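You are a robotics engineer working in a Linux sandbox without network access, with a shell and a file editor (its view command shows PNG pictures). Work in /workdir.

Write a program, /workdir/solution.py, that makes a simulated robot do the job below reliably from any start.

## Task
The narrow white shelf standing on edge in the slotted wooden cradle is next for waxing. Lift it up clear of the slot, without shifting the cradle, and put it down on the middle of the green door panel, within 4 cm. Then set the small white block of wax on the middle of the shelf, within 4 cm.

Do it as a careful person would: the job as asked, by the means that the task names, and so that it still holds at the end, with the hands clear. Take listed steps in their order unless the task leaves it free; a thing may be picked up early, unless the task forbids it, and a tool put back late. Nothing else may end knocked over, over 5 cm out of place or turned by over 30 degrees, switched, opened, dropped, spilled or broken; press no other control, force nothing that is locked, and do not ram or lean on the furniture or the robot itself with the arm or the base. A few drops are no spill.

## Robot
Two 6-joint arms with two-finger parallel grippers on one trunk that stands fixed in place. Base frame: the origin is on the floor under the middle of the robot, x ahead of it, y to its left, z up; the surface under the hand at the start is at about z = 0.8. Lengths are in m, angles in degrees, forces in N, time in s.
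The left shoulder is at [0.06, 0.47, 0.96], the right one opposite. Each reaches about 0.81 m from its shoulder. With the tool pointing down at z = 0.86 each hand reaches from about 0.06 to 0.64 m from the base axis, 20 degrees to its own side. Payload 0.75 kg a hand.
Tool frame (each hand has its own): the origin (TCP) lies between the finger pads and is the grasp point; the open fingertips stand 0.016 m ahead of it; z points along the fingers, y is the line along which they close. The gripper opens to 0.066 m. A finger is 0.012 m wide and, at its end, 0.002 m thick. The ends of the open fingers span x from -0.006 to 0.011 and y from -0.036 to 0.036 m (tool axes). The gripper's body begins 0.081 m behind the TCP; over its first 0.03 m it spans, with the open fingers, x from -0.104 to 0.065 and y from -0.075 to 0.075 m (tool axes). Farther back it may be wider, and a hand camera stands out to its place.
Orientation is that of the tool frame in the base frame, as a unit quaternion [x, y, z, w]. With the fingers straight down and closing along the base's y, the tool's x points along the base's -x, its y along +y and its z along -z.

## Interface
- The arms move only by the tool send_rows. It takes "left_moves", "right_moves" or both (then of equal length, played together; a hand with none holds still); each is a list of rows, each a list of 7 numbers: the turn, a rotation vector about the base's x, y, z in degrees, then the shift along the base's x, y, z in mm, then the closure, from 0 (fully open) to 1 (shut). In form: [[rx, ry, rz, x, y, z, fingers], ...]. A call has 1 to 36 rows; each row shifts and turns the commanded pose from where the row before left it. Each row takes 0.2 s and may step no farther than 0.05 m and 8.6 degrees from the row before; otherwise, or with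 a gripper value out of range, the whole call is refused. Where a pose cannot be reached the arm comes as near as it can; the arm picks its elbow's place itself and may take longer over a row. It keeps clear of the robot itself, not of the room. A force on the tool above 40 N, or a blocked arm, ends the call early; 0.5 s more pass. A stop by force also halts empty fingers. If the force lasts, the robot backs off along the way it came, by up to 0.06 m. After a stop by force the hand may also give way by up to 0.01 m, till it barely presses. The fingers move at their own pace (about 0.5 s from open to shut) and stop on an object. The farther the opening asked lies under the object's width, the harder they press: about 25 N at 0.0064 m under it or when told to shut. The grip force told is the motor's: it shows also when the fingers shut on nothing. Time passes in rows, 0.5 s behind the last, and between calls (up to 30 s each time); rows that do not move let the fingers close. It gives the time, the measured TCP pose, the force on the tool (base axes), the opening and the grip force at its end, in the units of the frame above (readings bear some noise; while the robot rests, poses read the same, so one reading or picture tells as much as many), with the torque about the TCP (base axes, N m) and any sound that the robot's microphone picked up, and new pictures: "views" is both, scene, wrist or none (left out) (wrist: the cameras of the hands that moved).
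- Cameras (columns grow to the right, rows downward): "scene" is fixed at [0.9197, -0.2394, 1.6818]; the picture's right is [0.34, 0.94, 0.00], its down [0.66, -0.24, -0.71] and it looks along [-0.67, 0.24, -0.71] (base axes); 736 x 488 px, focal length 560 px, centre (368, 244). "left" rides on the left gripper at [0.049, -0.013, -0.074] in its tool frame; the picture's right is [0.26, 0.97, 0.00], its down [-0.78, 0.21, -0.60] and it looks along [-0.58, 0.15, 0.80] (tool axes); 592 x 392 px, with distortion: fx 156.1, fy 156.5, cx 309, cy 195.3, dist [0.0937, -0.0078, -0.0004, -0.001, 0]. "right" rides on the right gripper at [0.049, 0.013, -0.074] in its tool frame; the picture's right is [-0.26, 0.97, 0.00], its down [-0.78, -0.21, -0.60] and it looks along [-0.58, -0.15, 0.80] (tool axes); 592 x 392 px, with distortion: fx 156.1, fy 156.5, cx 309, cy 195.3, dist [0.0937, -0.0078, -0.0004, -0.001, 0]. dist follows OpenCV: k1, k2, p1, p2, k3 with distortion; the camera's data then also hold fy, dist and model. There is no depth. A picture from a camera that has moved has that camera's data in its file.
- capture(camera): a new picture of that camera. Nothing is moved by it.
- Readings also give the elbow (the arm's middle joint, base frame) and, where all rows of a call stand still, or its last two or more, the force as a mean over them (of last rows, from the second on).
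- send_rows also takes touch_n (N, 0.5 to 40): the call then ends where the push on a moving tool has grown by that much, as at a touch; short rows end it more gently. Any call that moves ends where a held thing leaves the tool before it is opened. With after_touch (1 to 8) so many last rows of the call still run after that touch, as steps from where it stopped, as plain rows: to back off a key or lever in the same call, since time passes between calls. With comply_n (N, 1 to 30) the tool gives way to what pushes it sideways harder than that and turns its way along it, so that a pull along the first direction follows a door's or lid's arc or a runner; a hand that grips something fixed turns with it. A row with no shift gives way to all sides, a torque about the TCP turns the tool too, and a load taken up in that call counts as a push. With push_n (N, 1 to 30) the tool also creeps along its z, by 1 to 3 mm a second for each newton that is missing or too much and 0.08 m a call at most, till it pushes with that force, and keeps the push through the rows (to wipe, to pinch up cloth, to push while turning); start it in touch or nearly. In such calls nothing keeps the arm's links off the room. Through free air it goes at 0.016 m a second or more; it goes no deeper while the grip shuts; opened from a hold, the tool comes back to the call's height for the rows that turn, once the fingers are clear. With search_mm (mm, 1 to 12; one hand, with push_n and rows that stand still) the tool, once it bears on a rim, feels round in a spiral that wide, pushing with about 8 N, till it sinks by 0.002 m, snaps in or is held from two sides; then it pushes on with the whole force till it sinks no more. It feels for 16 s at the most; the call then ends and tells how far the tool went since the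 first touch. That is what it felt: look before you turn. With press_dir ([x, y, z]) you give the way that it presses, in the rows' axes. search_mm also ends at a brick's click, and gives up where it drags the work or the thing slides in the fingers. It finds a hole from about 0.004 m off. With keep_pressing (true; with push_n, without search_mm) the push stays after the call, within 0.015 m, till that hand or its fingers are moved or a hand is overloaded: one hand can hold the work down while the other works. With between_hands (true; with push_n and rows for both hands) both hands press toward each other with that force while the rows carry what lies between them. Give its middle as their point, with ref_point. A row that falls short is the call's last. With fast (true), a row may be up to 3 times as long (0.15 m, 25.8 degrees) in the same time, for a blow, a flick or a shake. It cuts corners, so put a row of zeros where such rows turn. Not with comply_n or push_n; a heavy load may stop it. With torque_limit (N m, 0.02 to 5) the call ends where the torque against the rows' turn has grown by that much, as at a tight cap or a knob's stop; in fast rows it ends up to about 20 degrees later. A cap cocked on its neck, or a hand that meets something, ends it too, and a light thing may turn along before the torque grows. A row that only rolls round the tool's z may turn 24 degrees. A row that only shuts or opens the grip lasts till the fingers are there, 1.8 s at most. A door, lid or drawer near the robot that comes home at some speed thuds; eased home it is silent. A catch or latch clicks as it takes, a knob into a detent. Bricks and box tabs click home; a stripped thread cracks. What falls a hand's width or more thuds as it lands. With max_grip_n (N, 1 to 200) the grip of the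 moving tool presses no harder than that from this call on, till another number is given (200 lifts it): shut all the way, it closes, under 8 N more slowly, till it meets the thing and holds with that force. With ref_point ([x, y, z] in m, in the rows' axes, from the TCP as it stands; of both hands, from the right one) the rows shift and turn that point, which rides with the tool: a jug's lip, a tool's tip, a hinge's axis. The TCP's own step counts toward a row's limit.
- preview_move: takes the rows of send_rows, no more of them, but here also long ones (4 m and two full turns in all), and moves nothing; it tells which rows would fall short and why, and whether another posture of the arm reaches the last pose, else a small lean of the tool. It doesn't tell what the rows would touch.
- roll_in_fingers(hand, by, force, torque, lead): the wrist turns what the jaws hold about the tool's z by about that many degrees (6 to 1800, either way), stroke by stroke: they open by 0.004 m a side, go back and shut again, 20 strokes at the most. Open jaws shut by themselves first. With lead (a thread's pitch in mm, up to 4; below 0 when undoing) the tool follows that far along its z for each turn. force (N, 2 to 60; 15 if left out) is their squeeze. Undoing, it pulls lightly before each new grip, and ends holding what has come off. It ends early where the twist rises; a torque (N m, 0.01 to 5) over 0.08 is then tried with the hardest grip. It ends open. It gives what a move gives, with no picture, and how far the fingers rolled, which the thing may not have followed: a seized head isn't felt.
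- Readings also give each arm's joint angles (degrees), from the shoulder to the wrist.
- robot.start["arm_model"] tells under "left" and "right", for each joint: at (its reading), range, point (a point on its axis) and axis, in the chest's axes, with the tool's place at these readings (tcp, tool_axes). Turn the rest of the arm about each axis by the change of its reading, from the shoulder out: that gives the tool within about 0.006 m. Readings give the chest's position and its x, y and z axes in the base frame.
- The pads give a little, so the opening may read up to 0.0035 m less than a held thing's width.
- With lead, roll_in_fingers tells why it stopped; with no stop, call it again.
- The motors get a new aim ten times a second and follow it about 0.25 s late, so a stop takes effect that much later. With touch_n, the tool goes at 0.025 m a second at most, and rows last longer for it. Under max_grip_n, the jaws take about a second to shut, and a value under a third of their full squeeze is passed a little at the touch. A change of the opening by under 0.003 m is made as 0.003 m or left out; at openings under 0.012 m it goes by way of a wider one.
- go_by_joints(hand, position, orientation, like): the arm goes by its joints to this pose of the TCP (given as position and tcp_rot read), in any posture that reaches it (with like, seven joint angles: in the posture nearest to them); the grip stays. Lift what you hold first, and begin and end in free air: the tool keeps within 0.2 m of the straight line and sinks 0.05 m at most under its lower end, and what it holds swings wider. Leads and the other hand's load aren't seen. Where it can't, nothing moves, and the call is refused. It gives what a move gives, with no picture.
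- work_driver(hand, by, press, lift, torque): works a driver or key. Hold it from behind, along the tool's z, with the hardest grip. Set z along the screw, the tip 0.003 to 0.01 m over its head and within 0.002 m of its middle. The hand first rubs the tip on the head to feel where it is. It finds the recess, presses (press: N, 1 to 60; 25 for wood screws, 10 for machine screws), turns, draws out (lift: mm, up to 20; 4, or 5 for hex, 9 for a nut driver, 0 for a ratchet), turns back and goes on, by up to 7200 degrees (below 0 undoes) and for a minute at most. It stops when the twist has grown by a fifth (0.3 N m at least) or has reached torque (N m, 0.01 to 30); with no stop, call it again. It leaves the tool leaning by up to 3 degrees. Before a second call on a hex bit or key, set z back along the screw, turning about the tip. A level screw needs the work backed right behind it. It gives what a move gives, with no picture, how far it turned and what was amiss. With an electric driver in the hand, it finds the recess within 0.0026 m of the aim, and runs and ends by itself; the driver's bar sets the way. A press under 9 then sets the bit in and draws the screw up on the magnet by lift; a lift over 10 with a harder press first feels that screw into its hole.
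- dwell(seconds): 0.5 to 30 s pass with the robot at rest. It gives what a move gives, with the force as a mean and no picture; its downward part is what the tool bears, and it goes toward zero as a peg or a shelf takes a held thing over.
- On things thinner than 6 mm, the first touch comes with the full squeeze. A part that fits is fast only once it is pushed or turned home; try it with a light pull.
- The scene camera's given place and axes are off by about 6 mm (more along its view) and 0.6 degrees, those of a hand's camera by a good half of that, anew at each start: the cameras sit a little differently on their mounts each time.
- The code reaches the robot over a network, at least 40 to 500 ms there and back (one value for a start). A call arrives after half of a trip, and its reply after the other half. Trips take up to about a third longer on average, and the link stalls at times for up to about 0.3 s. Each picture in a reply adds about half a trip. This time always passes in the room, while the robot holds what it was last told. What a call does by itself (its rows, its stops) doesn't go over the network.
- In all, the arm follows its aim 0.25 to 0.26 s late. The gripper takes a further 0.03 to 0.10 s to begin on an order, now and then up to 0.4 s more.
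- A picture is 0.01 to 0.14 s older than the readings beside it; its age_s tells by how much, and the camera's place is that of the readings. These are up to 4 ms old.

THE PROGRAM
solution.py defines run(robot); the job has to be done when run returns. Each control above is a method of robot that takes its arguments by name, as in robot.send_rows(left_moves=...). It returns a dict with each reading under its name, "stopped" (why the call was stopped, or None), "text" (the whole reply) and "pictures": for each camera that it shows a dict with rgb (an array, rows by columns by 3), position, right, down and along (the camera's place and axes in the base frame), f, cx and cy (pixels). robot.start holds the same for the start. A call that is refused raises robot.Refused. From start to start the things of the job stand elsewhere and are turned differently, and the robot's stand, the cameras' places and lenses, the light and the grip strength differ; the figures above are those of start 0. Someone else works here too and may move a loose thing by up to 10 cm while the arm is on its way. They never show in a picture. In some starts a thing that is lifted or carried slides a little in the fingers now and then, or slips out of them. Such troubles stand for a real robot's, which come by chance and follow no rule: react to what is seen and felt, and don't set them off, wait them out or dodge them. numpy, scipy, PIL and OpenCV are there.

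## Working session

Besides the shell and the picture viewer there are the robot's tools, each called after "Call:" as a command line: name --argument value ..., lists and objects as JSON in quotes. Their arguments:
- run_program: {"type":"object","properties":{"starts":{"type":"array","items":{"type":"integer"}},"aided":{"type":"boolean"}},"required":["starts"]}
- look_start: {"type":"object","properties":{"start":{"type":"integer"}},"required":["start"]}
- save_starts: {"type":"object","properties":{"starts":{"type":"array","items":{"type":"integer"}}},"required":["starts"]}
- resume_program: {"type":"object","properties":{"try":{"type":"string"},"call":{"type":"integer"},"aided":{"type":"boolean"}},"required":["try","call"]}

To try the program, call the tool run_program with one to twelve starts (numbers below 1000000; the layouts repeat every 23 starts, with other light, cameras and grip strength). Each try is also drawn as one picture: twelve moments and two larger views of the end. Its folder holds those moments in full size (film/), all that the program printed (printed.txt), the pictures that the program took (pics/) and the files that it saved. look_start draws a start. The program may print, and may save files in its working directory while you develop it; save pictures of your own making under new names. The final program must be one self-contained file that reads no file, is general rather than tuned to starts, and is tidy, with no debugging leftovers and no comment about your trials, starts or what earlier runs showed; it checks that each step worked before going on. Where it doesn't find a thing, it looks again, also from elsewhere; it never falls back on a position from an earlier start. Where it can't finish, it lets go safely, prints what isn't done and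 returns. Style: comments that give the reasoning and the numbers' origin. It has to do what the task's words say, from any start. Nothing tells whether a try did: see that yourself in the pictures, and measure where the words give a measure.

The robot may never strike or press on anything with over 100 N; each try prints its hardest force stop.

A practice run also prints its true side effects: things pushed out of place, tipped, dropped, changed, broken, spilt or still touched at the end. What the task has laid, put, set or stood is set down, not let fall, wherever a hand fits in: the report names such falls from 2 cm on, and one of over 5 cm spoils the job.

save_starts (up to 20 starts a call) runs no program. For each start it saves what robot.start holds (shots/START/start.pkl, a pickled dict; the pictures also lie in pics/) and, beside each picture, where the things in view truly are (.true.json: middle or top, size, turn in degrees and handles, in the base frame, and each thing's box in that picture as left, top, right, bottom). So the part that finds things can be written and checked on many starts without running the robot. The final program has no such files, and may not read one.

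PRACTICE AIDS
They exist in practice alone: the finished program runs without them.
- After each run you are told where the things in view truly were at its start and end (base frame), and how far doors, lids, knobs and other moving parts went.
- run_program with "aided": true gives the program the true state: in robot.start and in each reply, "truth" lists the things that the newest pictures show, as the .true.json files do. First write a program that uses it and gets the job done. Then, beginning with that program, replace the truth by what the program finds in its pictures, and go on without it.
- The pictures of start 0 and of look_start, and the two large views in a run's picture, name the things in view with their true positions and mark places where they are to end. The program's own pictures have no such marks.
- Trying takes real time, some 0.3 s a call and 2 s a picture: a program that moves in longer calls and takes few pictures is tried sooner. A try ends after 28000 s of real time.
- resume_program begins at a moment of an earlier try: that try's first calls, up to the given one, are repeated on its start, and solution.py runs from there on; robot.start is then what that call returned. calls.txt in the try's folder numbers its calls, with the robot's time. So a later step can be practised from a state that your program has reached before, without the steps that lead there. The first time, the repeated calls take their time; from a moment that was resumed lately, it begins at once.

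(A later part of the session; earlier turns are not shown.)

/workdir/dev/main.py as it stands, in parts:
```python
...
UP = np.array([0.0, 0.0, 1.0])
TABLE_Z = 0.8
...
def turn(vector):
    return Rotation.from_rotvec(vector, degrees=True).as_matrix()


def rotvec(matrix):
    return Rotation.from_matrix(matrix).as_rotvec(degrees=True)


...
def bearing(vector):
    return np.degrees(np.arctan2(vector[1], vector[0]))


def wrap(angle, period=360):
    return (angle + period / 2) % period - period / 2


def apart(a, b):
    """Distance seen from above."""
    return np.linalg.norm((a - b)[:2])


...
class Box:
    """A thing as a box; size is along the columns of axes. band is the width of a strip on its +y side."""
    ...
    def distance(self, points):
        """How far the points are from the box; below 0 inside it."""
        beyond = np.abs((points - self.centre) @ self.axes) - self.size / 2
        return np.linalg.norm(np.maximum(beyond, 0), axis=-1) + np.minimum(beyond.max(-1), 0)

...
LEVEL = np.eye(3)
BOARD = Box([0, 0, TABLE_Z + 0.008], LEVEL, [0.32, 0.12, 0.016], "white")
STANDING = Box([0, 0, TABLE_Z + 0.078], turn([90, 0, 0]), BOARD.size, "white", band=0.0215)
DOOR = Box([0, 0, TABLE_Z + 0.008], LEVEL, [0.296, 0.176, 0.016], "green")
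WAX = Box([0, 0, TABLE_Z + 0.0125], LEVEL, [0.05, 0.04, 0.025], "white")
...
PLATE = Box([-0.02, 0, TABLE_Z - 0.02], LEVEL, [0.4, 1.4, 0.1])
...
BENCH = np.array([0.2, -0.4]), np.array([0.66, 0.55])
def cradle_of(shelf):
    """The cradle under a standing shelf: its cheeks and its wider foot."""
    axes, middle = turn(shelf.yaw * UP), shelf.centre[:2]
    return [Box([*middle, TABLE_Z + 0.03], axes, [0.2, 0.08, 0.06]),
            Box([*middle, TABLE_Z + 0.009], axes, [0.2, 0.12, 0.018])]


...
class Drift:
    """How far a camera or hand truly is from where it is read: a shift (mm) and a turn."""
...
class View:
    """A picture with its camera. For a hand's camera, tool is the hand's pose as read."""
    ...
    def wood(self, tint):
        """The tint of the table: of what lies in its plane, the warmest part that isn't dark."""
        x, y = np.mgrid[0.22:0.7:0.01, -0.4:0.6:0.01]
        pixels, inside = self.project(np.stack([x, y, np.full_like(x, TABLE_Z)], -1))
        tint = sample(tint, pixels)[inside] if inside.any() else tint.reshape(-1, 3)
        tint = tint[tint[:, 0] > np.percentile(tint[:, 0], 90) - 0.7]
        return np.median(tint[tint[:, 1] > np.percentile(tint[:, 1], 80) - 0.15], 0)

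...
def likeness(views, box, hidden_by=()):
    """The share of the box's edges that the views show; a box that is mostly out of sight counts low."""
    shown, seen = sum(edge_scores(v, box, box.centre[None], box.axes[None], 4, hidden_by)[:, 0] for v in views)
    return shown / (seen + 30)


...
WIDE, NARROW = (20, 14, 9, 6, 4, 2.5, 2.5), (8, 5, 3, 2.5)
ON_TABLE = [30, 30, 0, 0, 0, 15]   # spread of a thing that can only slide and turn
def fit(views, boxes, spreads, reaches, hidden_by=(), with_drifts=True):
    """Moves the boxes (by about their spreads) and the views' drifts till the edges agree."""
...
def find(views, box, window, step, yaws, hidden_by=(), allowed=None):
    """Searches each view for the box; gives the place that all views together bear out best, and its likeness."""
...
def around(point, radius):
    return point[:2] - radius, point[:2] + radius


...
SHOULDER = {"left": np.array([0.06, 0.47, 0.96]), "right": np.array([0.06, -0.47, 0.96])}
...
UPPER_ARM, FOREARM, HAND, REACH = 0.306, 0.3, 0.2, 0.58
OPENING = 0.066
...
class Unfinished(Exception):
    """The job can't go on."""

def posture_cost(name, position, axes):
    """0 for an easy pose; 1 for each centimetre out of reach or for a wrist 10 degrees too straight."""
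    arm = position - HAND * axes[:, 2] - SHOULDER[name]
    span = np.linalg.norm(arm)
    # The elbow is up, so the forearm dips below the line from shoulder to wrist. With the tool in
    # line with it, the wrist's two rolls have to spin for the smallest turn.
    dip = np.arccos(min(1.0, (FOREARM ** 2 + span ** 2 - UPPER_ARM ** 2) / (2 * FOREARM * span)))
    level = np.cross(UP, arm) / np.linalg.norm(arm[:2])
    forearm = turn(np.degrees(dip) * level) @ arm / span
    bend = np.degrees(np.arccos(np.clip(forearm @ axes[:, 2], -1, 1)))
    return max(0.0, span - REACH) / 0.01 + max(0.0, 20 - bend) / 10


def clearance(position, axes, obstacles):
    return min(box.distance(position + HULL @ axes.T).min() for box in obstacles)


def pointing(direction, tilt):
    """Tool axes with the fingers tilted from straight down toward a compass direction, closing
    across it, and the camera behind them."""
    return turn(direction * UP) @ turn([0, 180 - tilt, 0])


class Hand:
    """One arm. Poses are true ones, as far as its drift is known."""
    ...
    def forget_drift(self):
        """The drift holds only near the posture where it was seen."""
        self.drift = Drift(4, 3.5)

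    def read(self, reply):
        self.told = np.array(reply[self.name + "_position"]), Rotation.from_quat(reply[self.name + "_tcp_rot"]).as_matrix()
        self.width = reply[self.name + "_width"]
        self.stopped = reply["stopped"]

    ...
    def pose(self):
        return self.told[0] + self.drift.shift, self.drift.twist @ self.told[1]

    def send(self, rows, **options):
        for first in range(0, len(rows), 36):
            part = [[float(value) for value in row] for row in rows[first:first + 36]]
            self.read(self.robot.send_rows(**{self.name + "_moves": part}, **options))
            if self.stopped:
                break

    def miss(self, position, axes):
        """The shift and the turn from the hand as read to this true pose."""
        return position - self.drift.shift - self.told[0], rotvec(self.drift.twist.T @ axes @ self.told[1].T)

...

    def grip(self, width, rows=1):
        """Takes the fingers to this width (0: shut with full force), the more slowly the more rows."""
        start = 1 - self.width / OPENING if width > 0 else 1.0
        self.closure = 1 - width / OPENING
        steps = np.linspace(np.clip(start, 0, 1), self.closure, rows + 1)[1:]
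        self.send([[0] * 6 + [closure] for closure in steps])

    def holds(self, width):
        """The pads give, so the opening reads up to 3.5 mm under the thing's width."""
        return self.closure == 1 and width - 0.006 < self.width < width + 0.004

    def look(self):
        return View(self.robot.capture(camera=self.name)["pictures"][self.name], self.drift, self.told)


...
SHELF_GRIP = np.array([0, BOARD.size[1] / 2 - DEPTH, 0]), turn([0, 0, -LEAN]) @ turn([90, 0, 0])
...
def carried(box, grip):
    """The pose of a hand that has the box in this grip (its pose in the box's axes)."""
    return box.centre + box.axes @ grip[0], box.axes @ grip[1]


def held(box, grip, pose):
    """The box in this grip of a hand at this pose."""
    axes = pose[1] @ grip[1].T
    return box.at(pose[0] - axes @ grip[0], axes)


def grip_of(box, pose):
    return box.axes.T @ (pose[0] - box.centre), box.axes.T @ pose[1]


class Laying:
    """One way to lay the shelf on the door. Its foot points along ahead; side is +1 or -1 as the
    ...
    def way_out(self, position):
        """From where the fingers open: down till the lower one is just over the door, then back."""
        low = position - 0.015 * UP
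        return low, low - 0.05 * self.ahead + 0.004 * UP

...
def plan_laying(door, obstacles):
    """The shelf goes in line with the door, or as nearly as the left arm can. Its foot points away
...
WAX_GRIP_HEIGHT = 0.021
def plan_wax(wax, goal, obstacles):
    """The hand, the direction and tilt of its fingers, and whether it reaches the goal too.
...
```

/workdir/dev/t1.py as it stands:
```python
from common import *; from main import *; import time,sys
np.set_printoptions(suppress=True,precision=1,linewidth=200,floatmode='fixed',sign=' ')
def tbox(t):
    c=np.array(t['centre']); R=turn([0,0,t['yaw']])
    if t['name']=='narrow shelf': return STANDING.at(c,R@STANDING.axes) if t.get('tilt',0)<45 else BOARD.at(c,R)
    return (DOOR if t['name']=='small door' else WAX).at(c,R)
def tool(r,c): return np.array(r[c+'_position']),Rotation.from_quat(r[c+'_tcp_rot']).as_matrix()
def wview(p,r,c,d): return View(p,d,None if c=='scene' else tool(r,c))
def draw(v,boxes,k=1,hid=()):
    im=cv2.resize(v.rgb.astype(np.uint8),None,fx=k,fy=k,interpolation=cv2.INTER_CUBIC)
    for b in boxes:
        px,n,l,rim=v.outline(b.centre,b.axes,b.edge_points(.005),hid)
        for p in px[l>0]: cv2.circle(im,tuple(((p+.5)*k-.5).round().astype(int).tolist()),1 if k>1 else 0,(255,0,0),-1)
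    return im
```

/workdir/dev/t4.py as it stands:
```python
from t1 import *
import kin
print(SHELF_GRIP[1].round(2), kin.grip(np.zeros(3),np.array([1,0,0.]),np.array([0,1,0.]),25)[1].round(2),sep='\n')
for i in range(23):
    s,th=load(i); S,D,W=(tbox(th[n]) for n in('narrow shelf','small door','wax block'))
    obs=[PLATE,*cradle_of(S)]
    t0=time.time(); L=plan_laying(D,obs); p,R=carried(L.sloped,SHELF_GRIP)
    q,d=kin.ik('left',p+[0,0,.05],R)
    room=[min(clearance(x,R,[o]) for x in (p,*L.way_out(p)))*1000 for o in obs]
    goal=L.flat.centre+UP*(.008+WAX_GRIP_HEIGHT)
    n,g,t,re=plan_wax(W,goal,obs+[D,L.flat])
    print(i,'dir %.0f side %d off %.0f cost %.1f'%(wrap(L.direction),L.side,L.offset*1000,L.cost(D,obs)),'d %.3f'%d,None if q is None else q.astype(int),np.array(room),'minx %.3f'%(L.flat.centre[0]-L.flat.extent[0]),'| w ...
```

```bash
cd /workdir/dev && python3 - <<'E'
s=open('main.py').read()
a=s.index('def posture_cost'); b=s.index('def clearance')
s=s[:a]+'''def posture_cost(name, position, axes):
    """0 for an easy pose; 1 for each centimetre out of reach and for each 10 degrees of awkward wrist."""
    arm = position - HAND * axes[:, 2] - SHOULDER[name]
    span = np.linalg.norm(arm)
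    # The elbow is up, so the forearm dips below the line from shoulder to wrist.
    dip = np.arccos(min(1.0, (FOREARM ** 2 + span ** 2 - UPPER_ARM ** 2) / (2 * FOREARM * span)))
    forearm = turn(bearing(arm) * UP) @ turn([0, np.degrees(np.arccos(arm[2] / span) + dip), 0])
    x, y, z = (forearm.T @ axes).T
    bend = np.degrees(np.arccos(np.clip(z[2], -1, 1)))
    roll = max(abs(bearing(z)), abs(bearing([-x[2], y[2]])))
    # The wrist's two rolls end at 175 degrees, and with a straight wrist they spin for the smallest turn.
    return max(0.0, span - REACH) / 0.01 + max(0.0, 20 - bend) / 10 + max(0.0, roll - 145) / 10


'''+s[b:]
open('main.py','w').write(s)
E
python3 t4.py | tail -23
```

```text
0 dir -5 side 1 off 0 cost 0.2 d 0.437 [-72  26  99  86  32 -34] [  16.0  202.1  208.7] minx 0.271 | wax left 39  10 True 52 0.0s
1 dir -5 side 1 off 0 cost 0.2 d 0.576 [-71  54  47  54  39   6] [  46.2  202.1  208.7] minx 0.321 | wax right 86  15 True 50 0.0s
2 dir -15 side 1 off 0 cost 0.5 d 0.578 [-75  55  46  49  35  14] [  24.0  191.5  190.3] minx 0.246 | wax right 52  25 True 18 0.0s
3 dir -100 side -1 off 15 cost 1.5 d 0.433 [ -55   25  100 -103   14   39] [ 98.8  24.1  49.7] minx 0.194 | wax left -121  15 True 45 0.0s
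4 dir -5 side 1 off 0 cost 0.2 d 0.523 [-76  41  72  68  37 -14] [  14.7  202.1  208.7] minx 0.269 | wax left 33  30 True 44 0.0s
5 dir -20 side 1 off 0 cost 0.8 d 0.581 [-74  55  44  42  31  23] [  24.0  187.4  181.4] minx 0.234 | wax right 75 wide 15 True 42 0.0s
6 dir 5 side 1 off 0 cost 0.8 d 0.533 [-80  43  68  66  51 -19] [   7.2  249.6  251.4] minx 0.242 | wax left 32 wide 25 True 20 0.0s
7 dir -5 side 1 off 0 cost 0.2 d 0.509 [-75  38  77  71  36 -17] [  16.0  202.1  208.7] minx 0.271 | wax right 92  30 True 25 0.0s
8 dir 0 side 1 off 0 cost 0.0 d 0.527 [-71  42  70  67  37 -13] [  45.1  208.5  214.1] minx 0.335 | wax right 87 wide 30 True 21 0.0s
9 dir -106 side -1 off 15 cost 1.0 d 0.426 [-50  24 102 -95  22  37] [ 118.0   24.1   35.9] minx 0.197 | wax left 19  10 True 40 0.0s
10 dir -5 side 1 off 0 cost 0.2 d 0.484 [-74  34  85  76  34 -23] [  16.0  202.1  208.7] minx 0.271 | wax left 20  20 True 19 0.0s
11 dir -5 side 1 off 0 cost 0.2 d 0.513 [-75  39  75  70  36 -16] [  16.0  202.1  208.7] minx 0.271 | wax left 27  30 True 43 0.0s
12 dir -95 side -1 off 0 cost 0.6 d 0.454 [-49  29  94 -92  14  28] [ 149.2   16.6   28.9] minx 0.259 | wax left -97  20 True 21 0.0s
13 dir -20 side 1 off 15 cost 1.8 d 0.584 [-77  56  42  45  34  19] [  11.9  180.7  172.5] minx 0.199 | wax right 76 wide 0 True 34 0.0s
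14 dir -25 side 1 off 15 cost 1.3 d 0.579 [-75  55  45  39  28  27] [  17.3  172.1  161.7] minx 0.198 | wax right 69  5 True 40 0.0s
15 dir -5 side 1 off 0 cost 0.2 d 0.555 [-76  48  58  61  40  -5] [  16.0  202.1  208.7] minx 0.271 | wax left -9  40 True 35 0.0s
16 dir 0 side 1 off 0 cost 0.0 d 0.494 [-69  36  82  74  35 -20] [  45.1  208.5  214.1] minx 0.335 | wax left 28  25 True 55 0.0s
17 dir -5 side 1 off 0 cost 0.2 d 0.544 [-76  45  64  63  39  -8] [  16.0  202.1  208.7] minx 0.271 | wax right 96  20 True 44 0.0s
18 dir -5 side 1 off 0 cost 0.2 d 0.562 [-76  50  55  59  41  -3] [  16.0  202.1  208.7] minx 0.271 | wax left 41 wide 40 True 13 0.0s
19 dir -25 side 1 off 0 cost 0.9 d 0.577 [-72  54  47  36  26  31] [  25.2  181.9  173.2] minx 0.223 | wax right 71  20 True 25 0.0s
20 dir -2 side 1 off 0 cost 0.3 d 0.525 [-78  41  71  68  42 -16] [  11.9  176.2  181.1] minx 0.260 | wax left 59 wide 30 True 32 0.0s
21 dir 2 side 1 off 0 cost 1.1 d 0.416 [-80  23 105  82  43 -39] [   3.9  206.2  207.0] minx 0.231 | wax left -72 wide 0 True 19 0.0s
22 dir -4 side 1 off 0 cost 0.5 d 0.551 [-79  47  60  62  43  -8] [  11.9  190.6  195.3] minx 0.253 | wax right 46  10 True 29 0.0s
```

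```bash
cd /workdir/dev && python3 - <<'E'
s=open('main.py').read()
a=s.index('    def miss(self'); b=s.index('    def grip(self')
s=s[:a]+'''    def follow(self, poses, pace):
        """Goes through the poses in straight lines at pace m a row; a degree counts as 5 mm."""
        rows, (here, facing) = [], self.pose
        for position, axes in poses:
            shift, twist = position - here, self.drift.twist.T @ rotvec(axes @ facing.T)
            count = int(max(np.linalg.norm(shift), 0.005 * np.linalg.norm(twist)) / pace) + 1
            rows += [[*twist / count, *shift * 1000 / count, self.closure]] * count
            here, facing = position, axes
        self.send(rows)

    def miss(self, position, axes):
        """How far the hand is from a pose; a degree counts as 2 mm, as at the foot of a held shelf."""
        here, facing = self.pose
        return max(np.linalg.norm(position - here), 0.002 * np.linalg.norm(rotvec(axes @ facing.T)))

    def move(self, position, axes, pace=0.03, within=0.01, tries=3):
        """The soft joints leave the hand up to 3 cm short, so what is missing is sent again."""
        for _ in range(tries):
            self.follow([(position, axes)], pace)
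            if self.stopped or self.miss(position, axes) < within:
                break
        return self.miss(position, axes)

    def travel(self, position, axes):
        """A long move through free air. Friction alone can stop it by force, so it is tried twice."""
        self.forget_drift()
        if self.move(position, axes) > 0.03 and self.move(position, axes) > 0.03:
            raise Unfinished(f"the {self.name} arm did not get to its place ({self.stopped or 'out of reach'})")

'''+s[b:]
s+='''

# ---------------------------------------------------------------- the job

# Where the hands wait, out of the scene camera's way, and places from which they overlook the table.
REST = {"left": np.array([0.3, 0.46, 1.1]), "right": np.array([0.34, -0.44, 1.1])}
OVERLOOK = [("left", np.array([0.36, 0.25, 1.1])), ("right", np.array([0.36, -0.15, 1.1])),
            ("left", np.array([0.28, 0.05, 1.1]))]
# The task allows 4 cm; the rest is for the error of the measurement.
CENTRED = 0.027
HELD = [12, 12, 12, 4, 4, 4]   # spread of a held shelf: the hand's drift, and sliding in the fingers


class Job:
    def __init__(self, robot):
        self.robot = robot
        self.hands = {name: Hand(robot, name) for name in SHOULDER}
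        self.left, self.right = self.hands.values()
        self.scene_drift = Drift(6, 0.6)
        self.watching = False   # whether the right hand is at its lookout over the door
        self.door = self.shelf = None
        self.cradle = []
        self.to_do = ["the shelf is not on the middle of the door panel", "the wax is not on the middle of the shelf"]

    # ---- looking

    def views(self):
        scene = View(self.robot.capture(camera="scene")["pictures"]["scene"], self.scene_drift)
        return [scene, self.right.look()] if self.watching else [scene]

    def rest(self, hand):
        self.watching &= hand is not self.right
        hand.travel(REST[hand.name], pointing(0, 0))

    def watch(self):
        """Puts the right hand where its camera sees the door from beside and above, clear of its
        own fingers and of the shelf's way."""
        if not self.watching:
            position = self.door.centre + [0.05, -0.22, 0.27]
            z = self.door.centre - [0.03, 0, 0] - position
            y = np.cross(z, [-1, 0, 0])
            axes = np.column_stack([np.cross(y, z), y, z])
            self.right.travel(position, axes / np.linalg.norm(axes, axis=0))
            self.watching = True

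    def locate(self, name, finder, views=None):
        """Gives what finder finds in the views. Failing that, it looks again with the hands out of
        the way, and then from above with each of them."""
        found = finder(views or self.views())
        if not found:
            for hand in self.hands.values():
                self.rest(hand)
            found = finder(self.views())
        for side, position in OVERLOOK:
            if not found:
                self.hands[side].travel(position, pointing(0, 0) @ turn([0, 15, 0]))
                found = finder([self.hands[side].look()])
                self.rest(self.hands[side])
        if not found:
            raise Unfinished(f"the {name} can't be found")
        return found

    @staticmethod
    def find_door(views, hidden_by=()):
        door, score = find(views, DOOR, BENCH, 0.015, np.arange(0, 180, 6), hidden_by)
        note("door", door, score)
        return door if score > 0.4 else None

    @staticmethod
    def find_standing_shelf(views):
        # Its faces take on the colour of the wood round them, so only about half its edges show.
        shelf, score = find(views, STANDING, BENCH, 0.01, np.arange(0, 180, 4))
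        note("shelf", shelf, score)
        return shelf if score > 0.33 else None

    # ---- the shelf

    def take_shelf(self, shelf):
        """Lines the left hand up with the shelf and grips it. The light cradle would follow any
        error, so the hand looks three times on its way down, and all looks are fitted together."""
        hand = self.left
        position, axes = carried(shelf, SHELF_GRIP)
        # From straight above and behind its near end, the strip shows in full against the wood.
        hand.travel(position + 0.13 * UP + 0.15 * shelf.axes[:, 0], axes)
        views = [hand.look()]
        shelf, score = find(views, shelf, around(shelf.centre, 0.06), 0.006, np.arange(-10, 11, 2), cradle_of(shelf))
        note("wrist shelf", shelf, score)
        if score < 0.3:
            return False
        shelf, = fit(views, [shelf], [ON_TABLE], WIDE[2:], cradle_of(shelf))
        for height in (0.06, 0.012):
            position, axes = carried(shelf, SHELF_GRIP)
            miss = hand.move(position + height * UP, axes, 0.02, 0.003)
            views.append(hand.look())
            shelf, = fit(views, [shelf], [ON_TABLE], WIDE[1:], cradle_of(shelf))
            score = likeness(views[-1:], shelf, cradle_of(shelf))
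            note("near shelf", shelf, score, miss, hand.drift.value)
            if miss > 0.008 or score < 0.25:
                return False
        self.cradle = cradle_of(shelf)
        miss = hand.move(*carried(shelf, SHELF_GRIP), 0.01, 0.0012, 5)
        note("at shelf", miss)
        if miss > 0.005:
            return False
        hand.grip(0)
        return hand.holds(BOARD.size[2])

    def lift_shelf(self):
        """Draws the shelf straight up. The shoulder starts some degrees late under the load, which
        would swing the shelf in its slot; so each short step is aimed anew from where the hand is."""
        hand = self.left
        position, axes = hand.pose
        for _ in range(30):
            risen = hand.pose[0][2] - position[2]
            note("lift", (hand.pose[0] - position) * 1000, rotvec(hand.pose[1] @ axes.T))
            if risen > 0.055 or not hand.holds(BOARD.size[2]):   # the slot is 42 mm deep
                break
            hand.follow([(position + (risen + 0.007) * UP, axes)], 0.01)
            if hand.stopped and hand.holds(BOARD.size[2]):
                raise Unfinished("the shelf is stuck in its slot")
        return hand.holds(BOARD.size[2]) and hand.move(position + 0.12 * UP, axes, 0.015) < 0.03

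    def carry_shelf(self, way, grip):
        """Takes the shelf to 7 cm over the door. It turns about the vertical and about its length
        alone, so that neither end dips."""
        hand = self.left
        hand.forget_drift()
        start, facing = hand.pose
        end, axes = carried(way.sloped, grip)
        board = held(BOARD, grip, hand.pose)
        swing = wrap(way.sloped.yaw - board.yaw) * UP
        roll = rotvec(turn(-swing) @ axes @ facing.T)
        hand.follow([(start + s * (end + 0.07 * UP - start), turn(s * swing) @ turn(s * roll) @ facing)
                     for s in (0.25, 0.5, 0.75, 1)], 0.02)
        return hand.holds(BOARD.size[2]) and hand.move(end + 0.07 * UP, axes, 0.02) < 0.03

    def lower_shelf(self):
        """Carries the held shelf to the door and lays it down. Twice on the way down it measures
        where the shelf hangs, which takes in the hand's drift and any sliding in the fingers."""
        hand, grip = self.left, SHELF_GRIP
        way = plan_laying(self.door, [PLATE, *self.cradle])
        if not self.carry_shelf(way, grip):
            return False
        for height in (0.02, -0.003):
            views = self.views()
            self.door, board = fit(views, [self.door, held(BOARD, grip, hand.pose)], [ON_TABLE, HELD], WIDE[1:])
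            scores = likeness(views, self.door, [board]), likeness(views, board)
            grip = grip_of(board, hand.pose)
            note("held", self.door, board, scores, grip[0] * 1000, rotvec(grip[1] @ SHELF_GRIP[1].T))
            way = Laying(self.door, way.direction, way.side)
            position, axes = carried(way.sloped, grip)
            miss = hand.move(position + height * UP, axes, 0.01, 0.004, 2)
            note("lower", miss)
            if not hand.holds(BOARD.size[2]):
                return False
        # Opened slowly, the lower finger stays under the shelf and lets it down without a slide.
        hand.grip(OPENING, rows=12)
        position, axes = hand.pose
        low, out = way.way_out(position)
        hand.move(low, axes, 0.005, 0.004, 2)
        hand.move(out, axes, 0.006, tries=1)
        hand.move(out + 0.14 * UP, axes)
        self.shelf = way.flat
        return True

    def measure_shelf(self):
        """Finds the shelf lying on the door, and tells how far it is from the door's middle."""
        self.watch()
        views = self.views()
        shelf, score = find(views, self.shelf, around(self.door.centre, 0.1), 0.01, np.arange(-30, 31, 5))
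        if score > 0.3:
            self.door, shelf = fit(views, [self.door, shelf], [[10, 10, 0, 0, 0, 4], ON_TABLE], WIDE)
            score = likeness(views, shelf)
        note("flat", self.door, shelf, score)
        if score < 0.4:
            raise Unfinished("the shelf is not seen lying on the door panel")
        self.shelf = shelf
        return views

    def lay_shelf(self):
        start = [View(self.robot.start["pictures"]["scene"], self.scene_drift)]
        self.door = self.locate("door panel", self.find_door, start)
        self.watch()
        for _ in range(5):
            shelf = self.locate("shelf", self.find_standing_shelf)
            self.watch()
            if self.take_shelf(shelf):
                views = self.views()
                self.door, = fit(views, [self.door], [ON_TABLE], WIDE)
                note("door again", self.door, likeness(views, self.door), self.right.drift.value)
                if self.lift_shelf() and self.lower_shelf():
                    self.rest(self.left)
                    return
            self.back_off(self.left)
        raise Unfinished("the shelf could not be carried to the door panel")

    def back_off(self, hand):
        hand.grip(OPENING)
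        position, axes = hand.pose
        hand.move(position + 0.1 * UP, axes)
        self.rest(hand)

    # ---- the wax

    def find_wax(self, views):
        """The wax on the table, on the door or on the shelf."""
        def within(box, margin):
            return lambda centres: (np.abs((centres - box.centre) @ box.axes)[:, :2] < box.size[:2] / 2 + margin).all(1)

        on_shelf, by_shelf, by_door = within(self.shelf, -0.015), within(self.shelf, 0.015), within(self.door, 0.01)
        levels = [(TABLE_Z, "white", lambda c: ~by_door(c) & ~by_shelf(c)),
                  (self.door.top, "white", lambda c: by_door(c) & ~by_shelf(c)),
                  (self.shelf.top, "shade", on_shelf)]
        found = []
        for height, colour, allowed in levels:
            box = Box([0, 0, height + WAX.size[2] / 2], LEVEL, WAX.size, colour)
            hidden_by = [self.shelf, self.cradle[0]]
            found.append(find(views, box, BENCH, 0.006, np.arange(0, 180, 15), hidden_by, allowed))
        note("wax", found)
        wax, score = max(found, key=lambda pair: pair[1])
        return wax if score > 0.45 else None

    def take_wax(self, hand, wax, direction, tilt):
        """Nears the wax along the fingers, where the camera keeps it in view, and grips it.
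        Gives up where it is not found at its place any more."""
        swivel, views = direction - wax.yaw, []

        def grip_pose(back):
            axes = pointing(wax.yaw + swivel, tilt)
            return wax.centre + UP * (WAX_GRIP_HEIGHT - wax.size[2] / 2) - back * axes[:, 2], axes

        for back, leeway in ((0.11, 0.04), (0.05, 0.02), (0.0, 0.012)):
            if not views:
                hand.travel(*grip_pose(back))
            elif hand.move(*grip_pose(back), 0.012, 0.003, 2) > 0.01:
                return False
            views.append(hand.look())
            seen, score = find(views[-1:], wax, around(wax.centre, leeway), leeway / 10, np.arange(-20, 21, 5), self.cradle)
            note("wrist wax", back, seen, score)
            if score < 0.3:
                return False
            wax, = fit(views, [seen], [ON_TABLE], WIDE[2:], self.cradle)
            note("   fitted", wax, likeness(views[-1:], wax), hand.drift.value)
        if hand.miss(*grip_pose(0)) > 0.003:
            hand.move(*grip_pose(0), 0.01, tries=1)
        hand.grip(0)
        width = wax.size[0] if abs(wrap(swivel, 180)) > 45 else wax.size[1]
        if not hand.holds(width):
            return False
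        position, axes = hand.pose
        hand.move(position + 0.11 * UP, axes, 0.02)
        return hand.holds(width)

    def set_down_wax(self, hand, position, tilt):
        """position is the TCP's. The fingers open only when the wax stands."""
        axes, width = pointing(bearing(position - SHOULDER[hand.name]), tilt), hand.width
        hand.forget_drift()
        for height, pace in ((0.085, 0.025), (0.02, 0.015)):
            if hand.move(position + height * UP, axes, pace) > 0.03 or not hand.holds(width):
                return False
        miss = hand.move(position - 0.003 * UP, axes, 0.006, 0.004, 2)
        note("set", miss)
        hand.grip(OPENING)
        position, axes = hand.pose
        hand.move(position - 0.04 * axes[:, 2] + 0.01 * UP, axes, 0.015, tries=1)
        return True

    def handover_place(self, hand, wax, tilt, obstacles):
        """A free place on the table for the other hand to take the wax from: as near to the shelf as
        this hand gets, and between the wax and the door, where the table is known to be."""
        xs = np.linspace(*sorted([wax.centre[0], self.door.centre[0]]), 5)
        places = [np.array([x, y, TABLE_Z + WAX_GRIP_HEIGHT]) for x in xs
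                  for y in np.linspace(wax.centre[1], self.door.centre[1], 30)]
        for place in sorted(places, key=lambda p: apart(p, self.shelf.centre)):
            axes = pointing(bearing(place - SHOULDER[hand.name]), tilt)
            if (min(box.distance(place) for box in obstacles) > 0.06 and clearance(place, axes, obstacles) > 0.015
                    and posture_cost(hand.name, place + 0.06 * UP, axes) < 0.5):
                return place
        raise Unfinished("neither arm reaches both the wax and the shelf")

    def set_wax(self, views):
        for _ in range(8):
            wax = self.locate("wax", self.find_wax, views)
            if wax.centre[2] > self.shelf.top and apart(wax.centre, self.shelf.centre) < CENTRED:
                return
            goal = np.array([*self.shelf.centre[:2], self.shelf.top + WAX_GRIP_HEIGHT])
            obstacles = [PLATE, *self.cradle] + [box for box in (self.door, self.shelf) if box.top > wax.centre[2] - 0.01]
            name, direction, tilt, reaches = plan_wax(wax, goal, obstacles)
            note("plan", name, direction, tilt, reaches)
            hand = self.hands[name]
            if not reaches:
                goal = self.handover_place(hand, wax, tilt, obstacles)
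            self.watching &= hand is not self.right
            if self.take_wax(hand, wax, direction, tilt):
                self.set_down_wax(hand, goal, tilt)
            self.back_off(hand)
            views = self.measure_shelf()
        raise Unfinished("the wax could not be set down")

    def do(self):
        self.lay_shelf()
        views = self.measure_shelf()
        if apart(self.shelf.centre, self.door.centre) < 0.04:
            self.to_do.pop(0)
        self.set_wax(views)
        self.to_do.pop()


def note(*things):
    pass


def run(robot):
    job = Job(robot)
    try:
        job.do()
    except (Unfinished, robot.Refused) as reason:
        print(f"Stopped: {reason}.")
    for missing in job.to_do:
        print(f"Not done: {missing}.")
'''
open('main.py','w').write(s)
E
cat > tail.py <<'E'


# ======== development harness
import pickle, sys, time, traceback
_out = []
def _fmt(x):
    if isinstance(x, Box):
        tilt = np.degrees(np.arcsin(np.clip(x.axes[2, :2], -1, 1)))
        return "<%.3f %.3f %.3f y%.1f t%.1f,%.1f>" % (*x.centre, x.yaw, *tilt)
    if isinstance(x, np.ndarray): return "[" + " ".join("%.1f" % v for v in x.ravel()) + "]"
    if isinstance(x, (float, np.floating)): return "%.4g" % x
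    if isinstance(x, (list, tuple)): return "(" + ", ".join(map(_fmt, x)) + ")"
    return str(x)
def note(*things):
    _out.append(" ".join(map(_fmt, things)))
class _Proxy:
    def __init__(s, robot):
        s.r = robot; s.start = robot.start; s.Refused = robot.Refused; s.log = [("start", robot.start)]; s.n = 0; s.th = {}
    def _call(s, name, kw):
        f = sys._getframe(2); names = []
        while f and len(names) < 12: names.append(f.f_code.co_name); f = f.f_back
        tag = next((n for n in names if n not in ("send", "follow", "move", "travel", "grip", "look", "views")), "")
        r = getattr(s.r, name)(**kw); s.n += 1; s.log.append((tag, r))
        if r.get("stopped"): note("  !! STOP", s.n, tag, r["stopped"])
        if name == "capture" and "truth" in r:
            new = {t["name"]: (*t["centre"], t.get("yaw"), t.get("tilt")) for t in r["truth"] if t["name"] in ("narrow shelf", "small door", "wax block", "edging cradle") and "centre" in t}
            ch = {k: v for k, v in new.items() if s.th.get(k) != v}; s.th.update(new)
            if ch: _out.append("      T%d %s" % (s.n, " ".join("%s%s" % (k.split()[k != "wax block"], list(v)) for k, v in ch.items())))
        if name == "send_rows":
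            h = "left" if "left_moves" in kw else "right"
            _out.append("        #%d %s %s t%.0f p%s w%.4f F%s" % (s.n, tag, h, r["t"], r[h + "_position"], r[h + "_width"], r[h + "_contact_force"]))
        return r
    def __getattr__(s, name): return lambda **kw: s._call(name, kw)
_run = run
def run(robot):
    p = _Proxy(robot)
    try: _run(p)
    except Exception:
        note(traceback.format_exc()); print("EXCEPTION")
    finally:
        open("my.txt", "w").write("\n".join(_out) + "\n"); pickle.dump(p.log, open("log.pkl", "wb"))
E
cat > build.sh <<'E'
cd /workdir/dev; cat main.py tail.py > ../solution.py; python3 -c "import ast;ast.parse(open('/workdir/solution.py').read())"
E
sh build.sh; df -h /workdir | tail -1; du -sh ../runs
```

```text
/dev/vda        252G  2.1G   80G   3% /
546M	../runs
```

Call:
run_program --starts '[18,2]' --aided true

```text
start 18: the program ran to its end; ended at 208 s after 112 calls; force stops 0; side effects: none; picture: runs/006_start18/film.png
truly, at the start (base frame, m): narrow shelf middle [0.48, 0.18, 0.878], turned -90.0 degrees; small door middle [0.345, -0.17, 0.808], turned -90.0 degrees; wax block middle [0.372, 0.184, 0.812], turned -49.0 degrees; edging cradle middle [0.48, 0.18, 0.83], turned -90.0 degrees; pot of worktop oil middle [0.65, 0.21, 0.833], turned -90.0 degrees; paint pot middle [0.68, 0.37, 0.833], turned -90.0 degrees; pencilled batten middle [0.56, -0.25, 0.809], turned 180.0 degrees
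truly, at the end (base frame, m): narrow shelf middle [0.356, -0.116, 0.824], turned -87.0 degrees; small door middle [0.345, -0.17, 0.808], turned -90.0 degrees; wax block middle [0.347, -0.117, 0.844], turned 26.0 degrees; slice of bread middle [0.34, -0.579, 0.807]; pencilled batten middle [0.56, -0.25, 0.809], turned 180.0 degrees; slice of bread middle [0.349, -0.719, 0.807]; edging cradle middle [0.482, 0.18, 0.83], turned -90.0 degrees
Not done: the shelf is not on the middle of the door panel.

start 2: the program ran to its end; ended at 103 s after 77 calls; force stops 0; side effects: none; picture: runs/006_start2/film.png
truly, at the start (base frame, m): narrow shelf middle [0.48, 0.143, 0.878], turned -90.0 degrees; small door middle [0.345, -0.207, 0.808], turned -90.0 degrees; wax block middle [0.366, 0.104, 0.812], turned 52.0 degrees; edging cradle middle [0.48, 0.143, 0.83], turned -90.0 degrees; pencilled batten middle [0.56, -0.287, 0.809], turned 180.0 degrees
truly, at the end (base frame, m): narrow shelf middle [0.368, -0.208, 0.824], turned -109.0 degrees; small door middle [0.345, -0.207, 0.808], turned -90.0 degrees; wax block middle [0.36, -0.209, 0.844], turned 36.0 degrees; slice of bread middle [0.34, -0.529, 0.807]; pencilled batten middle [0.56, -0.287, 0.809], turned 180.0 degrees; slice of bread middle [0.349, -0.669, 0.807]; sandwich press plate middle [0.673, -0.7, 0.893], turned to -0.0 degrees (shut 0.0, open 100.0)
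truly, parts that move: sandwich press plate turns from 0 (shut) to 100 (open) degrees: -0 at the start, -0 to -0 on the way, -0 at the end
```

```bash
cd /workdir; cut -c1-190 runs/006_start18/my.txt | grep -v '#.*lift_shelf' | head -120
```

```text
door <0.349 -0.160 0.808 y90.5 t0.0,0.0> 0.8731
        #1 watch right t4 p[0.3959, -0.3818, 1.0828] w0.0659 F[-13.9, 2.2, -7.1]
      T2 shelf[0.48, 0.18, 0.878, -90.0, 0] door[0.345, -0.17, 0.808, -90.0, 0] wax[0.372, 0.184, 0.812, -49.0, 0] cradle[0.48, 0.18, 0.83, -90.0, 0]
shelf <0.480 0.189 0.878 y90.3 t0.0,90.0> 0.4088
        #4 take_shelf left t12 p[0.4752, 0.34, 1.0443] w0.0659 F[-17.7, 0.9, -6.3]
wrist shelf <0.480 0.123 0.878 y89.7 t0.0,90.0> 0.65
        #6 take_shelf left t16 p[0.477, 0.1361, 0.974] w0.0659 F[-16.1, 10.0, -1.9]
near shelf <0.480 0.131 0.878 y90.8 t0.0,90.0> 0.7174 0.00293 [-0.1 0.0 -3.1 0.7 1.5 1.2]
        #8 take_shelf left t19 p[0.4831, 0.1295, 0.9329] w0.0659 F[1.6, -1.6, 6.3]
        #9 take_shelf left t20 p[0.4804, 0.1307, 0.9242] w0.0659 F[1.2, -0.2, 5.0]
        #10 take_shelf left t21 p[0.4784, 0.1312, 0.9236] w0.0659 F[-10.1, 5.9, -2.8]
near shelf <0.481 0.129 0.878 y90.5 t0.0,90.0> 0.3474 0.004952 [-0.0 0.0 -3.9 0.2 0.6 0.8]
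        #12 take_shelf left t23 p[0.4803, 0.1296, 0.9212] w0.0659 F[-17.4, 10.2, -1.5]
        #13 take_shelf left t25 p[0.4814, 0.1291, 0.9161] w0.0659 F[-16.8, 9.5, -1.7]
at shelf 0.0008419
        #14 take_shelf left t26 p[0.4815, 0.129, 0.9158] w0.0157 F[-17.4, 10.6, 0.1]
      T15 shelf[0.481, 0.18, 0.878, -90.0, 1]
door again <0.340 -0.171 0.808 y90.6 t0.0,0.0> 0.9414 [-0.3 2.6 -3.9 -1.0 -1.2 -2.0]
lift [0.0 0.0 0.0] [0.0 0.0 0.0]
lift [-1.2 0.8 0.3] [0.2 0.5 -0.2]
lift [-0.5 -0.1 3.2] [0.3 0.7 0.1]
lift [-0.2 -0.1 3.5] [0.2 0.6 0.1]
lift [0.0 0.1 4.4] [0.2 0.6 0.1]
lift [0.3 0.6 5.3] [0.6 0.6 -0.1]
lift [0.4 0.3 10.4] [0.2 0.1 -0.1]
lift [0.7 -0.4 15.4] [-0.0 0.2 -0.0]
lift [0.7 0.4 22.3] [0.2 0.0 0.1]
lift [0.2 0.4 29.4] [-0.2 -0.4 0.3]
lift [0.8 -1.1 40.2] [-0.2 -0.2 0.0]
lift [0.1 -1.2 45.1] [-0.2 0.1 -0.2]
lift [-0.6 -1.2 51.5] [-0.2 0.2 -0.4]
lift [1.2 0.0 59.4] [0.2 -0.1 0.3]
        #31 carry_shelf left t51 p[0.3235, -0.168, 0.9567] w0.0157 F[-5.1, 29.1, -4.1]
        #32 carry_shelf left t52 p[0.3254, -0.172, 0.9482] w0.0157 F[-6.1, 31.6, -4.2]
      T33 shelf[0.365, -0.129, 0.919, -101.0, 56] cradle[0.482, 0.18, 0.83, -90.0, 0]
held <0.337 -0.170 0.808 y90.9 t0.0,0.0> <0.354 -0.174 0.933 y79.4 t-7.1,38.4> (0.8742, 0.5106) [-4.7 31.8 -6.7] [-5.1 0.7 12.7]
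        #35 lower_shelf left t56 p[0.3248, -0.1722, 0.896] w0.0157 F[-2.7, 22.8, -1.2]
        #36 lower_shelf left t58 p[0.3235, -0.1707, 0.8881] w0.0157 F[-1.9, 18.6, -1.9]
lower 0.004907
      T37 shelf[0.355, -0.119, 0.867, -91.0, 59]
held <0.333 -0.177 0.808 y90.3 t0.0,0.0> <0.346 -0.154 0.873 y89.3 t-1.6,35.1> (0.7571, 0.5469) [-16.9 26.7 -1.4] [-4.6 -0.4 13.5]
        #39 lower_shelf left t61 p[0.3232, -0.1705, 0.8876] w0.0157 F[2.0, -11.5, -3.1]
        #40 lower_shelf left t62 p[0.323, -0.1703, 0.8876] w0.0157 F[0.5, -2.0, -2.2]
lower 0.03106
        #41 lower_shelf left t66 p[0.3217, -0.1705, 0.8833] w0.0659 F[-2.7, 17.8, -2.1]
        #42 lower_shelf left t68 p[0.3217, -0.1701, 0.8731] w0.0659 F[0.6, -17.0, -2.2]
        #43 lower_shelf left t69 p[0.3215, -0.1699, 0.8678] w0.0659 F[-0.8, 2.9, -2.0]
        #44 lower_shelf left t72 p[0.2778, -0.1698, 0.86] w0.0658 F[4.3, -36.1, -8.1]
        #45 lower_shelf left t74 p[0.2714, -0.173, 0.9429] w0.0658 F[1.0, -12.6, -6.2]
        #46 lower_shelf left t75 p[0.2709, -0.1724, 0.9515] w0.0658 F[0.4, -5.4, -8.4]
        #47 lower_shelf left t76 p[0.2708, -0.1713, 0.96] w0.0658 F[-0.1, -0.3, -7.9]
        #48 rest left t82 p[0.2973, 0.4598, 1.1394] w0.0658 F[-9.5, -0.1, -11.1]
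        #49 rest left t83 p[0.3002, 0.4608, 1.1054] w0.0658 F[-0.4, -0.4, 7.6]
      T50 shelf[0.357, -0.117, 0.824, -88.0, 90]
flat <0.338 -0.173 0.808 y90.8 t0.0,0.0> <0.349 -0.120 0.824 y93.2 t0.0,0.0> 0.8149
wax ((<0.361 0.180 0.812 y130.2 t0.0,0.0>, 0.7302), (<0.274 -0.175 0.829 y91.4 t0.0,0.0>, 0.1104), (<0.381 0.025 0.845 y166.0 t0.0,0.0>, 0.319))
plan left 400.2 30 True
        #52 take_wax left t90 p[0.3195, 0.1492, 0.9107] w0.0658 F[-6.2, 14.3, -1.2]
wrist wax 0.11 <0.375 0.188 0.812 y130.6 t0.0,0.0> 0.653
   fitted <0.379 0.191 0.812 y130.5 t0.0,0.0> 0.5983 [-0.1 -0.1 0.0 0.9 -1.5 0.0]
        #54 take_wax left t94 p[0.3593, 0.1692, 0.8685] w0.0658 F[0.2, -2.8, 6.1]
        #55 take_wax left t95 p[0.3604, 0.1748, 0.8627] w0.0658 F[0.4, -3.7, 5.5]
      T56 wax[0.294, 0.179, 0.812, -48.0, 0]
wrist wax 0.05 <0.386 0.211 0.812 y105.5 t0.0,0.0> 0.1303
        #57 back_off left t96 p[0.3606, 0.1754, 0.8621] w0.0658 F[0.7, -2.9, 5.4]
        #58 back_off left t98 p[0.3599, 0.1778, 0.9435] w0.0658 F[0.1, -0.6, -9.8]
        #59 back_off left t100 p[0.3612, 0.1748, 0.963] w0.0658 F[-0.3, -0.5, -9.1]
        #60 rest left t103 p[0.3028, 0.4569, 1.1108] w0.0658 F[1.4, -0.3, -8.0]
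        #61 rest left t104 p[0.3011, 0.4614, 1.1047] w0.0658 F[12.3, 0.1, 8.6]
flat <0.339 -0.172 0.808 y90.7 t0.0,0.0> <0.350 -0.119 0.824 y93.2 t0.0,0.0> 0.809
wax ((<0.285 0.174 0.812 y132.2 t0.0,0.0>, 0.7293), (<0.277 -0.064 0.829 y74.1 t0.0,0.0>, 0.1196), (<0.382 0.018 0.845 y165.7 t0.0,0.0>, 0.3243))
plan left 222.2 30 True
        #64 take_wax left t114 p[0.3208, 0.2157, 0.9164] w0.0658 F[-11.5, 6.7, -1.8]
wrist wax 0.11 <0.295 0.179 0.812 y131.6 t0.0,0.0> 0.6576
   fitted <0.290 0.173 0.812 y131.1 t0.0,0.0> 0.6617 [0.1 0.1 2.5 -2.1 1.6 0.0]
        #66 take_wax left t117 p[0.3101, 0.1859, 0.8658] w0.0658 F[1.9, 0.7, 5.6]
        #67 take_wax left t118 p[0.3092, 0.1879, 0.8623] w0.0658 F[2.3, -1.8, 6.8]
wrist wax 0.05 <0.292 0.175 0.812 y130.9 t0.0,0.0> 0.5793
   fitted <0.292 0.177 0.812 y132.7 t0.0,0.0> 0.613 [-0.0 -0.0 2.0 -0.4 1.2 0.9]
        #69 take_wax left t121 p[0.2936, 0.1779, 0.8195] w0.0658 F[3.4, -0.4, 6.0]
wrist wax 0 <0.292 0.172 0.812 y133.2 t0.0,0.0> 0.281
        #71 back_off left t123 p[0.2935, 0.178, 0.8191] w0.0658 F[6.9, 0.0, 9.2]
        #72 back_off left t125 p[0.2893, 0.1797, 0.9024] w0.0658 F[1.6, 0.2, -9.5]
        #73 back_off left t126 p[0.2928, 0.1771, 0.9184] w0.0658 F[-0.9, -0.7, -9.2]
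        #74 rest left t132 p[0.3023, 0.4575, 1.1147] w0.0658 F[-10.3, -0.2, -10.1]
        #75 rest left t133 p[0.304, 0.4606, 1.0983] w0.0658 F[13.7, -1.8, 8.0]
flat <0.339 -0.172 0.808 y90.7 t0.0,0.0> <0.350 -0.119 0.824 y93.1 t0.0,0.0> 0.8142
wax ((<0.286 0.174 0.812 y132.4 t0.0,0.0>, 0.7338), (<0.278 -0.070 0.829 y75.4 t0.0,0.0>, 0.1272), (<0.388 0.003 0.845 y3.7 t0.0,0.0>, 0.303))
plan left 222.4 30 True
        #78 take_wax left t143 p[0.3209, 0.2142, 0.918] w0.0658 F[-13.2, 6.9, -1.4]
wrist wax 0.11 <0.295 0.180 0.812 y131.2 t0.0,0.0> 0.65
   fitted <0.288 0.174 0.812 y132.0 t0.0,0.0> 0.6338 [0.1 0.1 2.7 -1.3 2.8 -0.0]
        #80 take_wax left t146 p[0.3086, 0.1889, 0.8647] w0.0658 F[2.8, -1.4, 5.8]
        #81 take_wax left t147 p[0.3067, 0.1897, 0.8618] w0.0658 F[2.6, -0.7, 6.4]
wrist wax 0.05 <0.291 0.175 0.812 y131.8 t0.0,0.0> 0.5589
   fitted <0.293 0.176 0.812 y132.0 t0.0,0.0> 0.5963 [-0.0 -0.0 1.8 -1.0 1.0 0.7]
        #83 take_wax left t150 p[0.2937, 0.1779, 0.8188] w0.0658 F[3.1, -0.8, 6.2]
wrist wax 0 <0.293 0.172 0.812 y133.8 t0.0,0.0> 0.2905
        #85 back_off left t152 p[0.2937, 0.1777, 0.8186] w0.0657 F[2.6, 1.3, 9.4]
        #86 back_off left t154 p[0.2899, 0.1793, 0.901] w0.0658 F[-0.6, 0.4, -9.1]
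        #87 back_off left t155 p[0.2933, 0.1773, 0.9191] w0.0658 F[0.0, -0.5, -9.1]
        #88 rest left t161 p[0.3029, 0.4557, 1.1124] w0.0658 F[-9.1, 0.0, -10.1]
        #89 rest left t162 p[0.304, 0.4614, 1.0988] w0.0658 F[12.8, -1.0, 8.1]
flat <0.340 -0.172 0.808 y90.7 t0.0,0.0> <0.351 -0.119 0.824 y93.2 t0.0,0.0> 0.8106
wax ((<0.286 0.174 0.812 y132.3 t0.0,0.0>, 0.7325), (<0.276 -0.073 0.829 y80.3 t0.0,0.0>, 0.1514), (<0.388 0.003 0.845 y4.0 t0.0,0.0>, 0.3015))
plan left 222.3 30 True
        #92 take_wax left t172 p[0.3204, 0.2163, 0.9181] w0.0658 F[-12.0, 7.0, -1.3]
wrist wax 0.11 <0.295 0.180 0.812 y131.6 t0.0,0.0> 0.6486
   fitted <0.290 0.174 0.812 y131.4 t0.0,0.0> 0.6682 [0.1 0.1 2.4 -1.8 1.8 0.0]
        #94 take_wax left t175 p[0.3115, 0.1871, 0.8649] w0.0658 F[1.9, -1.1, 6.3]
        #95 take_wax left t176 p[0.3082, 0.1896, 0.8603] w0.0658 F[2.8, -1.4, 3.9]
wrist wax 0.05 <0.291 0.175 0.812 y131.0 t0.0,0.0> 0.5542
   fitted <0.292 0.177 0.812 y133.0 t0.0,0.0> 0.5881 [-0.0 -0.0 1.3 -0.7 1.6 0.9]
        #97 take_wax left t179 p[0.2939, 0.1774, 0.8211] w0.0658 F[2.7, -1.2, 5.2]
wrist wax 0 <0.292 0.176 0.812 y135.4 t0.0,0.0> 0.3079
   fitted <0.294 0.178 0.812 y133.6 t0.0,0.0> 0.3952 [-0.0 -0.0 -0.5 -0.8 1.4 1.7]
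        #99 take_wax left t182 p[0.2931, 0.1774, 0.8201] w0.0489 F[-4.3, 3.7, 4.4]
        #100 take_wax left t184 p[0.2893, 0.1793, 0.9138] w0.0489 F[0.1, -0.6, -9.5]
        #101 take_wax left t185 p[0.293, 0.1773, 0.9289] w0.0489 F[-0.9, -1.3, -10.0]
        #102 set_down_wax left t189 p[0.3536, -0.1197, 0.946] w0.0489 F[-13.1, 28.8, -5.4]
```

```bash
cd /workdir; cut -c1-190 runs/006_start2/my.txt | grep -v '#'
```

```text
door <0.348 -0.217 0.808 y90.3 t0.0,0.0> 0.66
      T2 shelf[0.48, 0.143, 0.878, -90.0, 0] door[0.345, -0.207, 0.808, -90.0, 0] wax[0.366, 0.104, 0.812, 52.0, 0]
shelf <0.482 0.142 0.878 y90.2 t0.0,90.0> 0.49
      T5 cradle[0.48, 0.143, 0.83, -90.0, 0]
wrist shelf <0.474 0.216 0.878 y90.6 t0.0,90.0> 0.7185
near shelf <0.476 0.170 0.878 y89.5 t0.0,90.0> 0.8354 0.00104 [-0.0 0.5 6.7 -2.8 -2.0 -1.1]
near shelf <0.476 0.159 0.878 y90.3 t0.0,90.0> 0.8223 0.001057 [0.0 0.2 8.0 -3.3 -0.8 -0.1]
at shelf 0.002501
      T18 shelf[0.478, 0.143, 0.878, -90.0, 1] cradle[0.479, 0.143, 0.83, -90.0, 0]
door again <0.347 -0.206 0.808 y89.6 t0.0,0.0> 0.8669 [-0.1 2.5 0.7 -2.2 1.6 -3.4]
lift [0.0 0.0 0.0] [0.0 0.0 0.0]
lift [-1.2 1.0 0.0] [0.2 0.5 0.2]
lift [-2.3 1.7 2.4] [0.5 0.9 -0.3]
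lift [-1.4 1.1 4.0] [0.5 0.7 -0.4]
lift [-0.7 -0.7 5.7] [0.3 0.5 0.0]
lift [-0.6 -0.7 6.8] [0.5 0.5 -0.0]
lift [-0.1 -0.9 13.8] [0.0 0.1 -0.2]
lift [0.3 -0.3 21.3] [-0.2 -0.5 0.1]
lift [0.4 -0.7 29.5] [-0.1 -0.0 0.2]
lift [0.4 -0.3 35.9] [0.0 -0.0 -0.2]
lift [0.5 -0.3 43.1] [-0.2 -0.0 -0.1]
lift [0.7 0.2 49.5] [-0.0 -0.0 -0.1]
lift [2.0 1.3 56.9] [0.2 0.0 0.3]
      T35 shelf[0.366, -0.222, 0.923, -102.0, 54] cradle[0.477, 0.143, 0.83, -90.0, 0]
held <0.347 -0.207 0.808 y90.4 t0.0,0.0> <0.366 -0.222 0.924 y78.0 t3.1,34.1> (0.5368, 0.706) [13.3 41.0 0.1] [0.2 0.4 -5.0]
lower 0.01861
      T39 shelf[0.362, -0.208, 0.859, -105.0, 53]
held <0.345 -0.212 0.808 y89.9 t0.0,0.0> <0.360 -0.212 0.857 y74.3 t-0.5,35.2> (0.5107, 0.6696) [14.4 41.8 1.4] [1.0 -0.9 -4.0]
lower 0.01749
      T50 shelf[0.368, -0.208, 0.824, -109.0, 90]
flat <0.347 -0.210 0.808 y90.4 t0.0,0.0> <0.368 -0.210 0.824 y71.6 t0.0,0.0> 0.8834
wax ((<0.365 0.101 0.812 y53.5 t0.0,0.0>, 0.7248), (<0.352 -0.064 0.829 y82.0 t0.0,0.0>, 0.1599), (<0.377 -0.058 0.845 y73.0 t0.0,0.0>, 0.3854))
plan right 53.48 25 True
wrist wax 0.11 <0.371 0.092 0.812 y54.1 t0.0,0.0> 0.436
   fitted <0.382 0.108 0.812 y54.3 t0.0,0.0> 0.6517 [-0.2 -0.3 5.8 5.5 -3.8 -0.0]
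wrist wax 0.05 <0.376 0.100 0.812 y55.9 t0.0,0.0> 0.61
   fitted <0.376 0.098 0.812 y54.0 t0.0,0.0> 0.6052 [0.0 0.0 11.8 1.0 -0.8 -0.7]
wrist wax 0 <0.379 0.099 0.812 y53.4 t0.0,0.0> 0.4486
   fitted <0.377 0.099 0.812 y54.7 t0.0,0.0> 0.5751 [0.0 0.0 10.2 1.9 -2.4 -0.3]
set 0.0007112
      T76 wax[0.36, -0.209, 0.844, 36.0, 0]
flat <0.348 -0.209 0.808 y90.5 t0.0,0.0> <0.370 -0.209 0.824 y71.6 t0.0,0.0> 0.8829
wax ((<0.654 0.415 0.812 y22.1 t0.0,0.0>, 0.3677), (<0.250 -0.319 0.829 y161.0 t0.0,0.0>, 0.1473), (<0.362 -0.211 0.845 y36.4 t0.0,0.0>, 0.5371))
```

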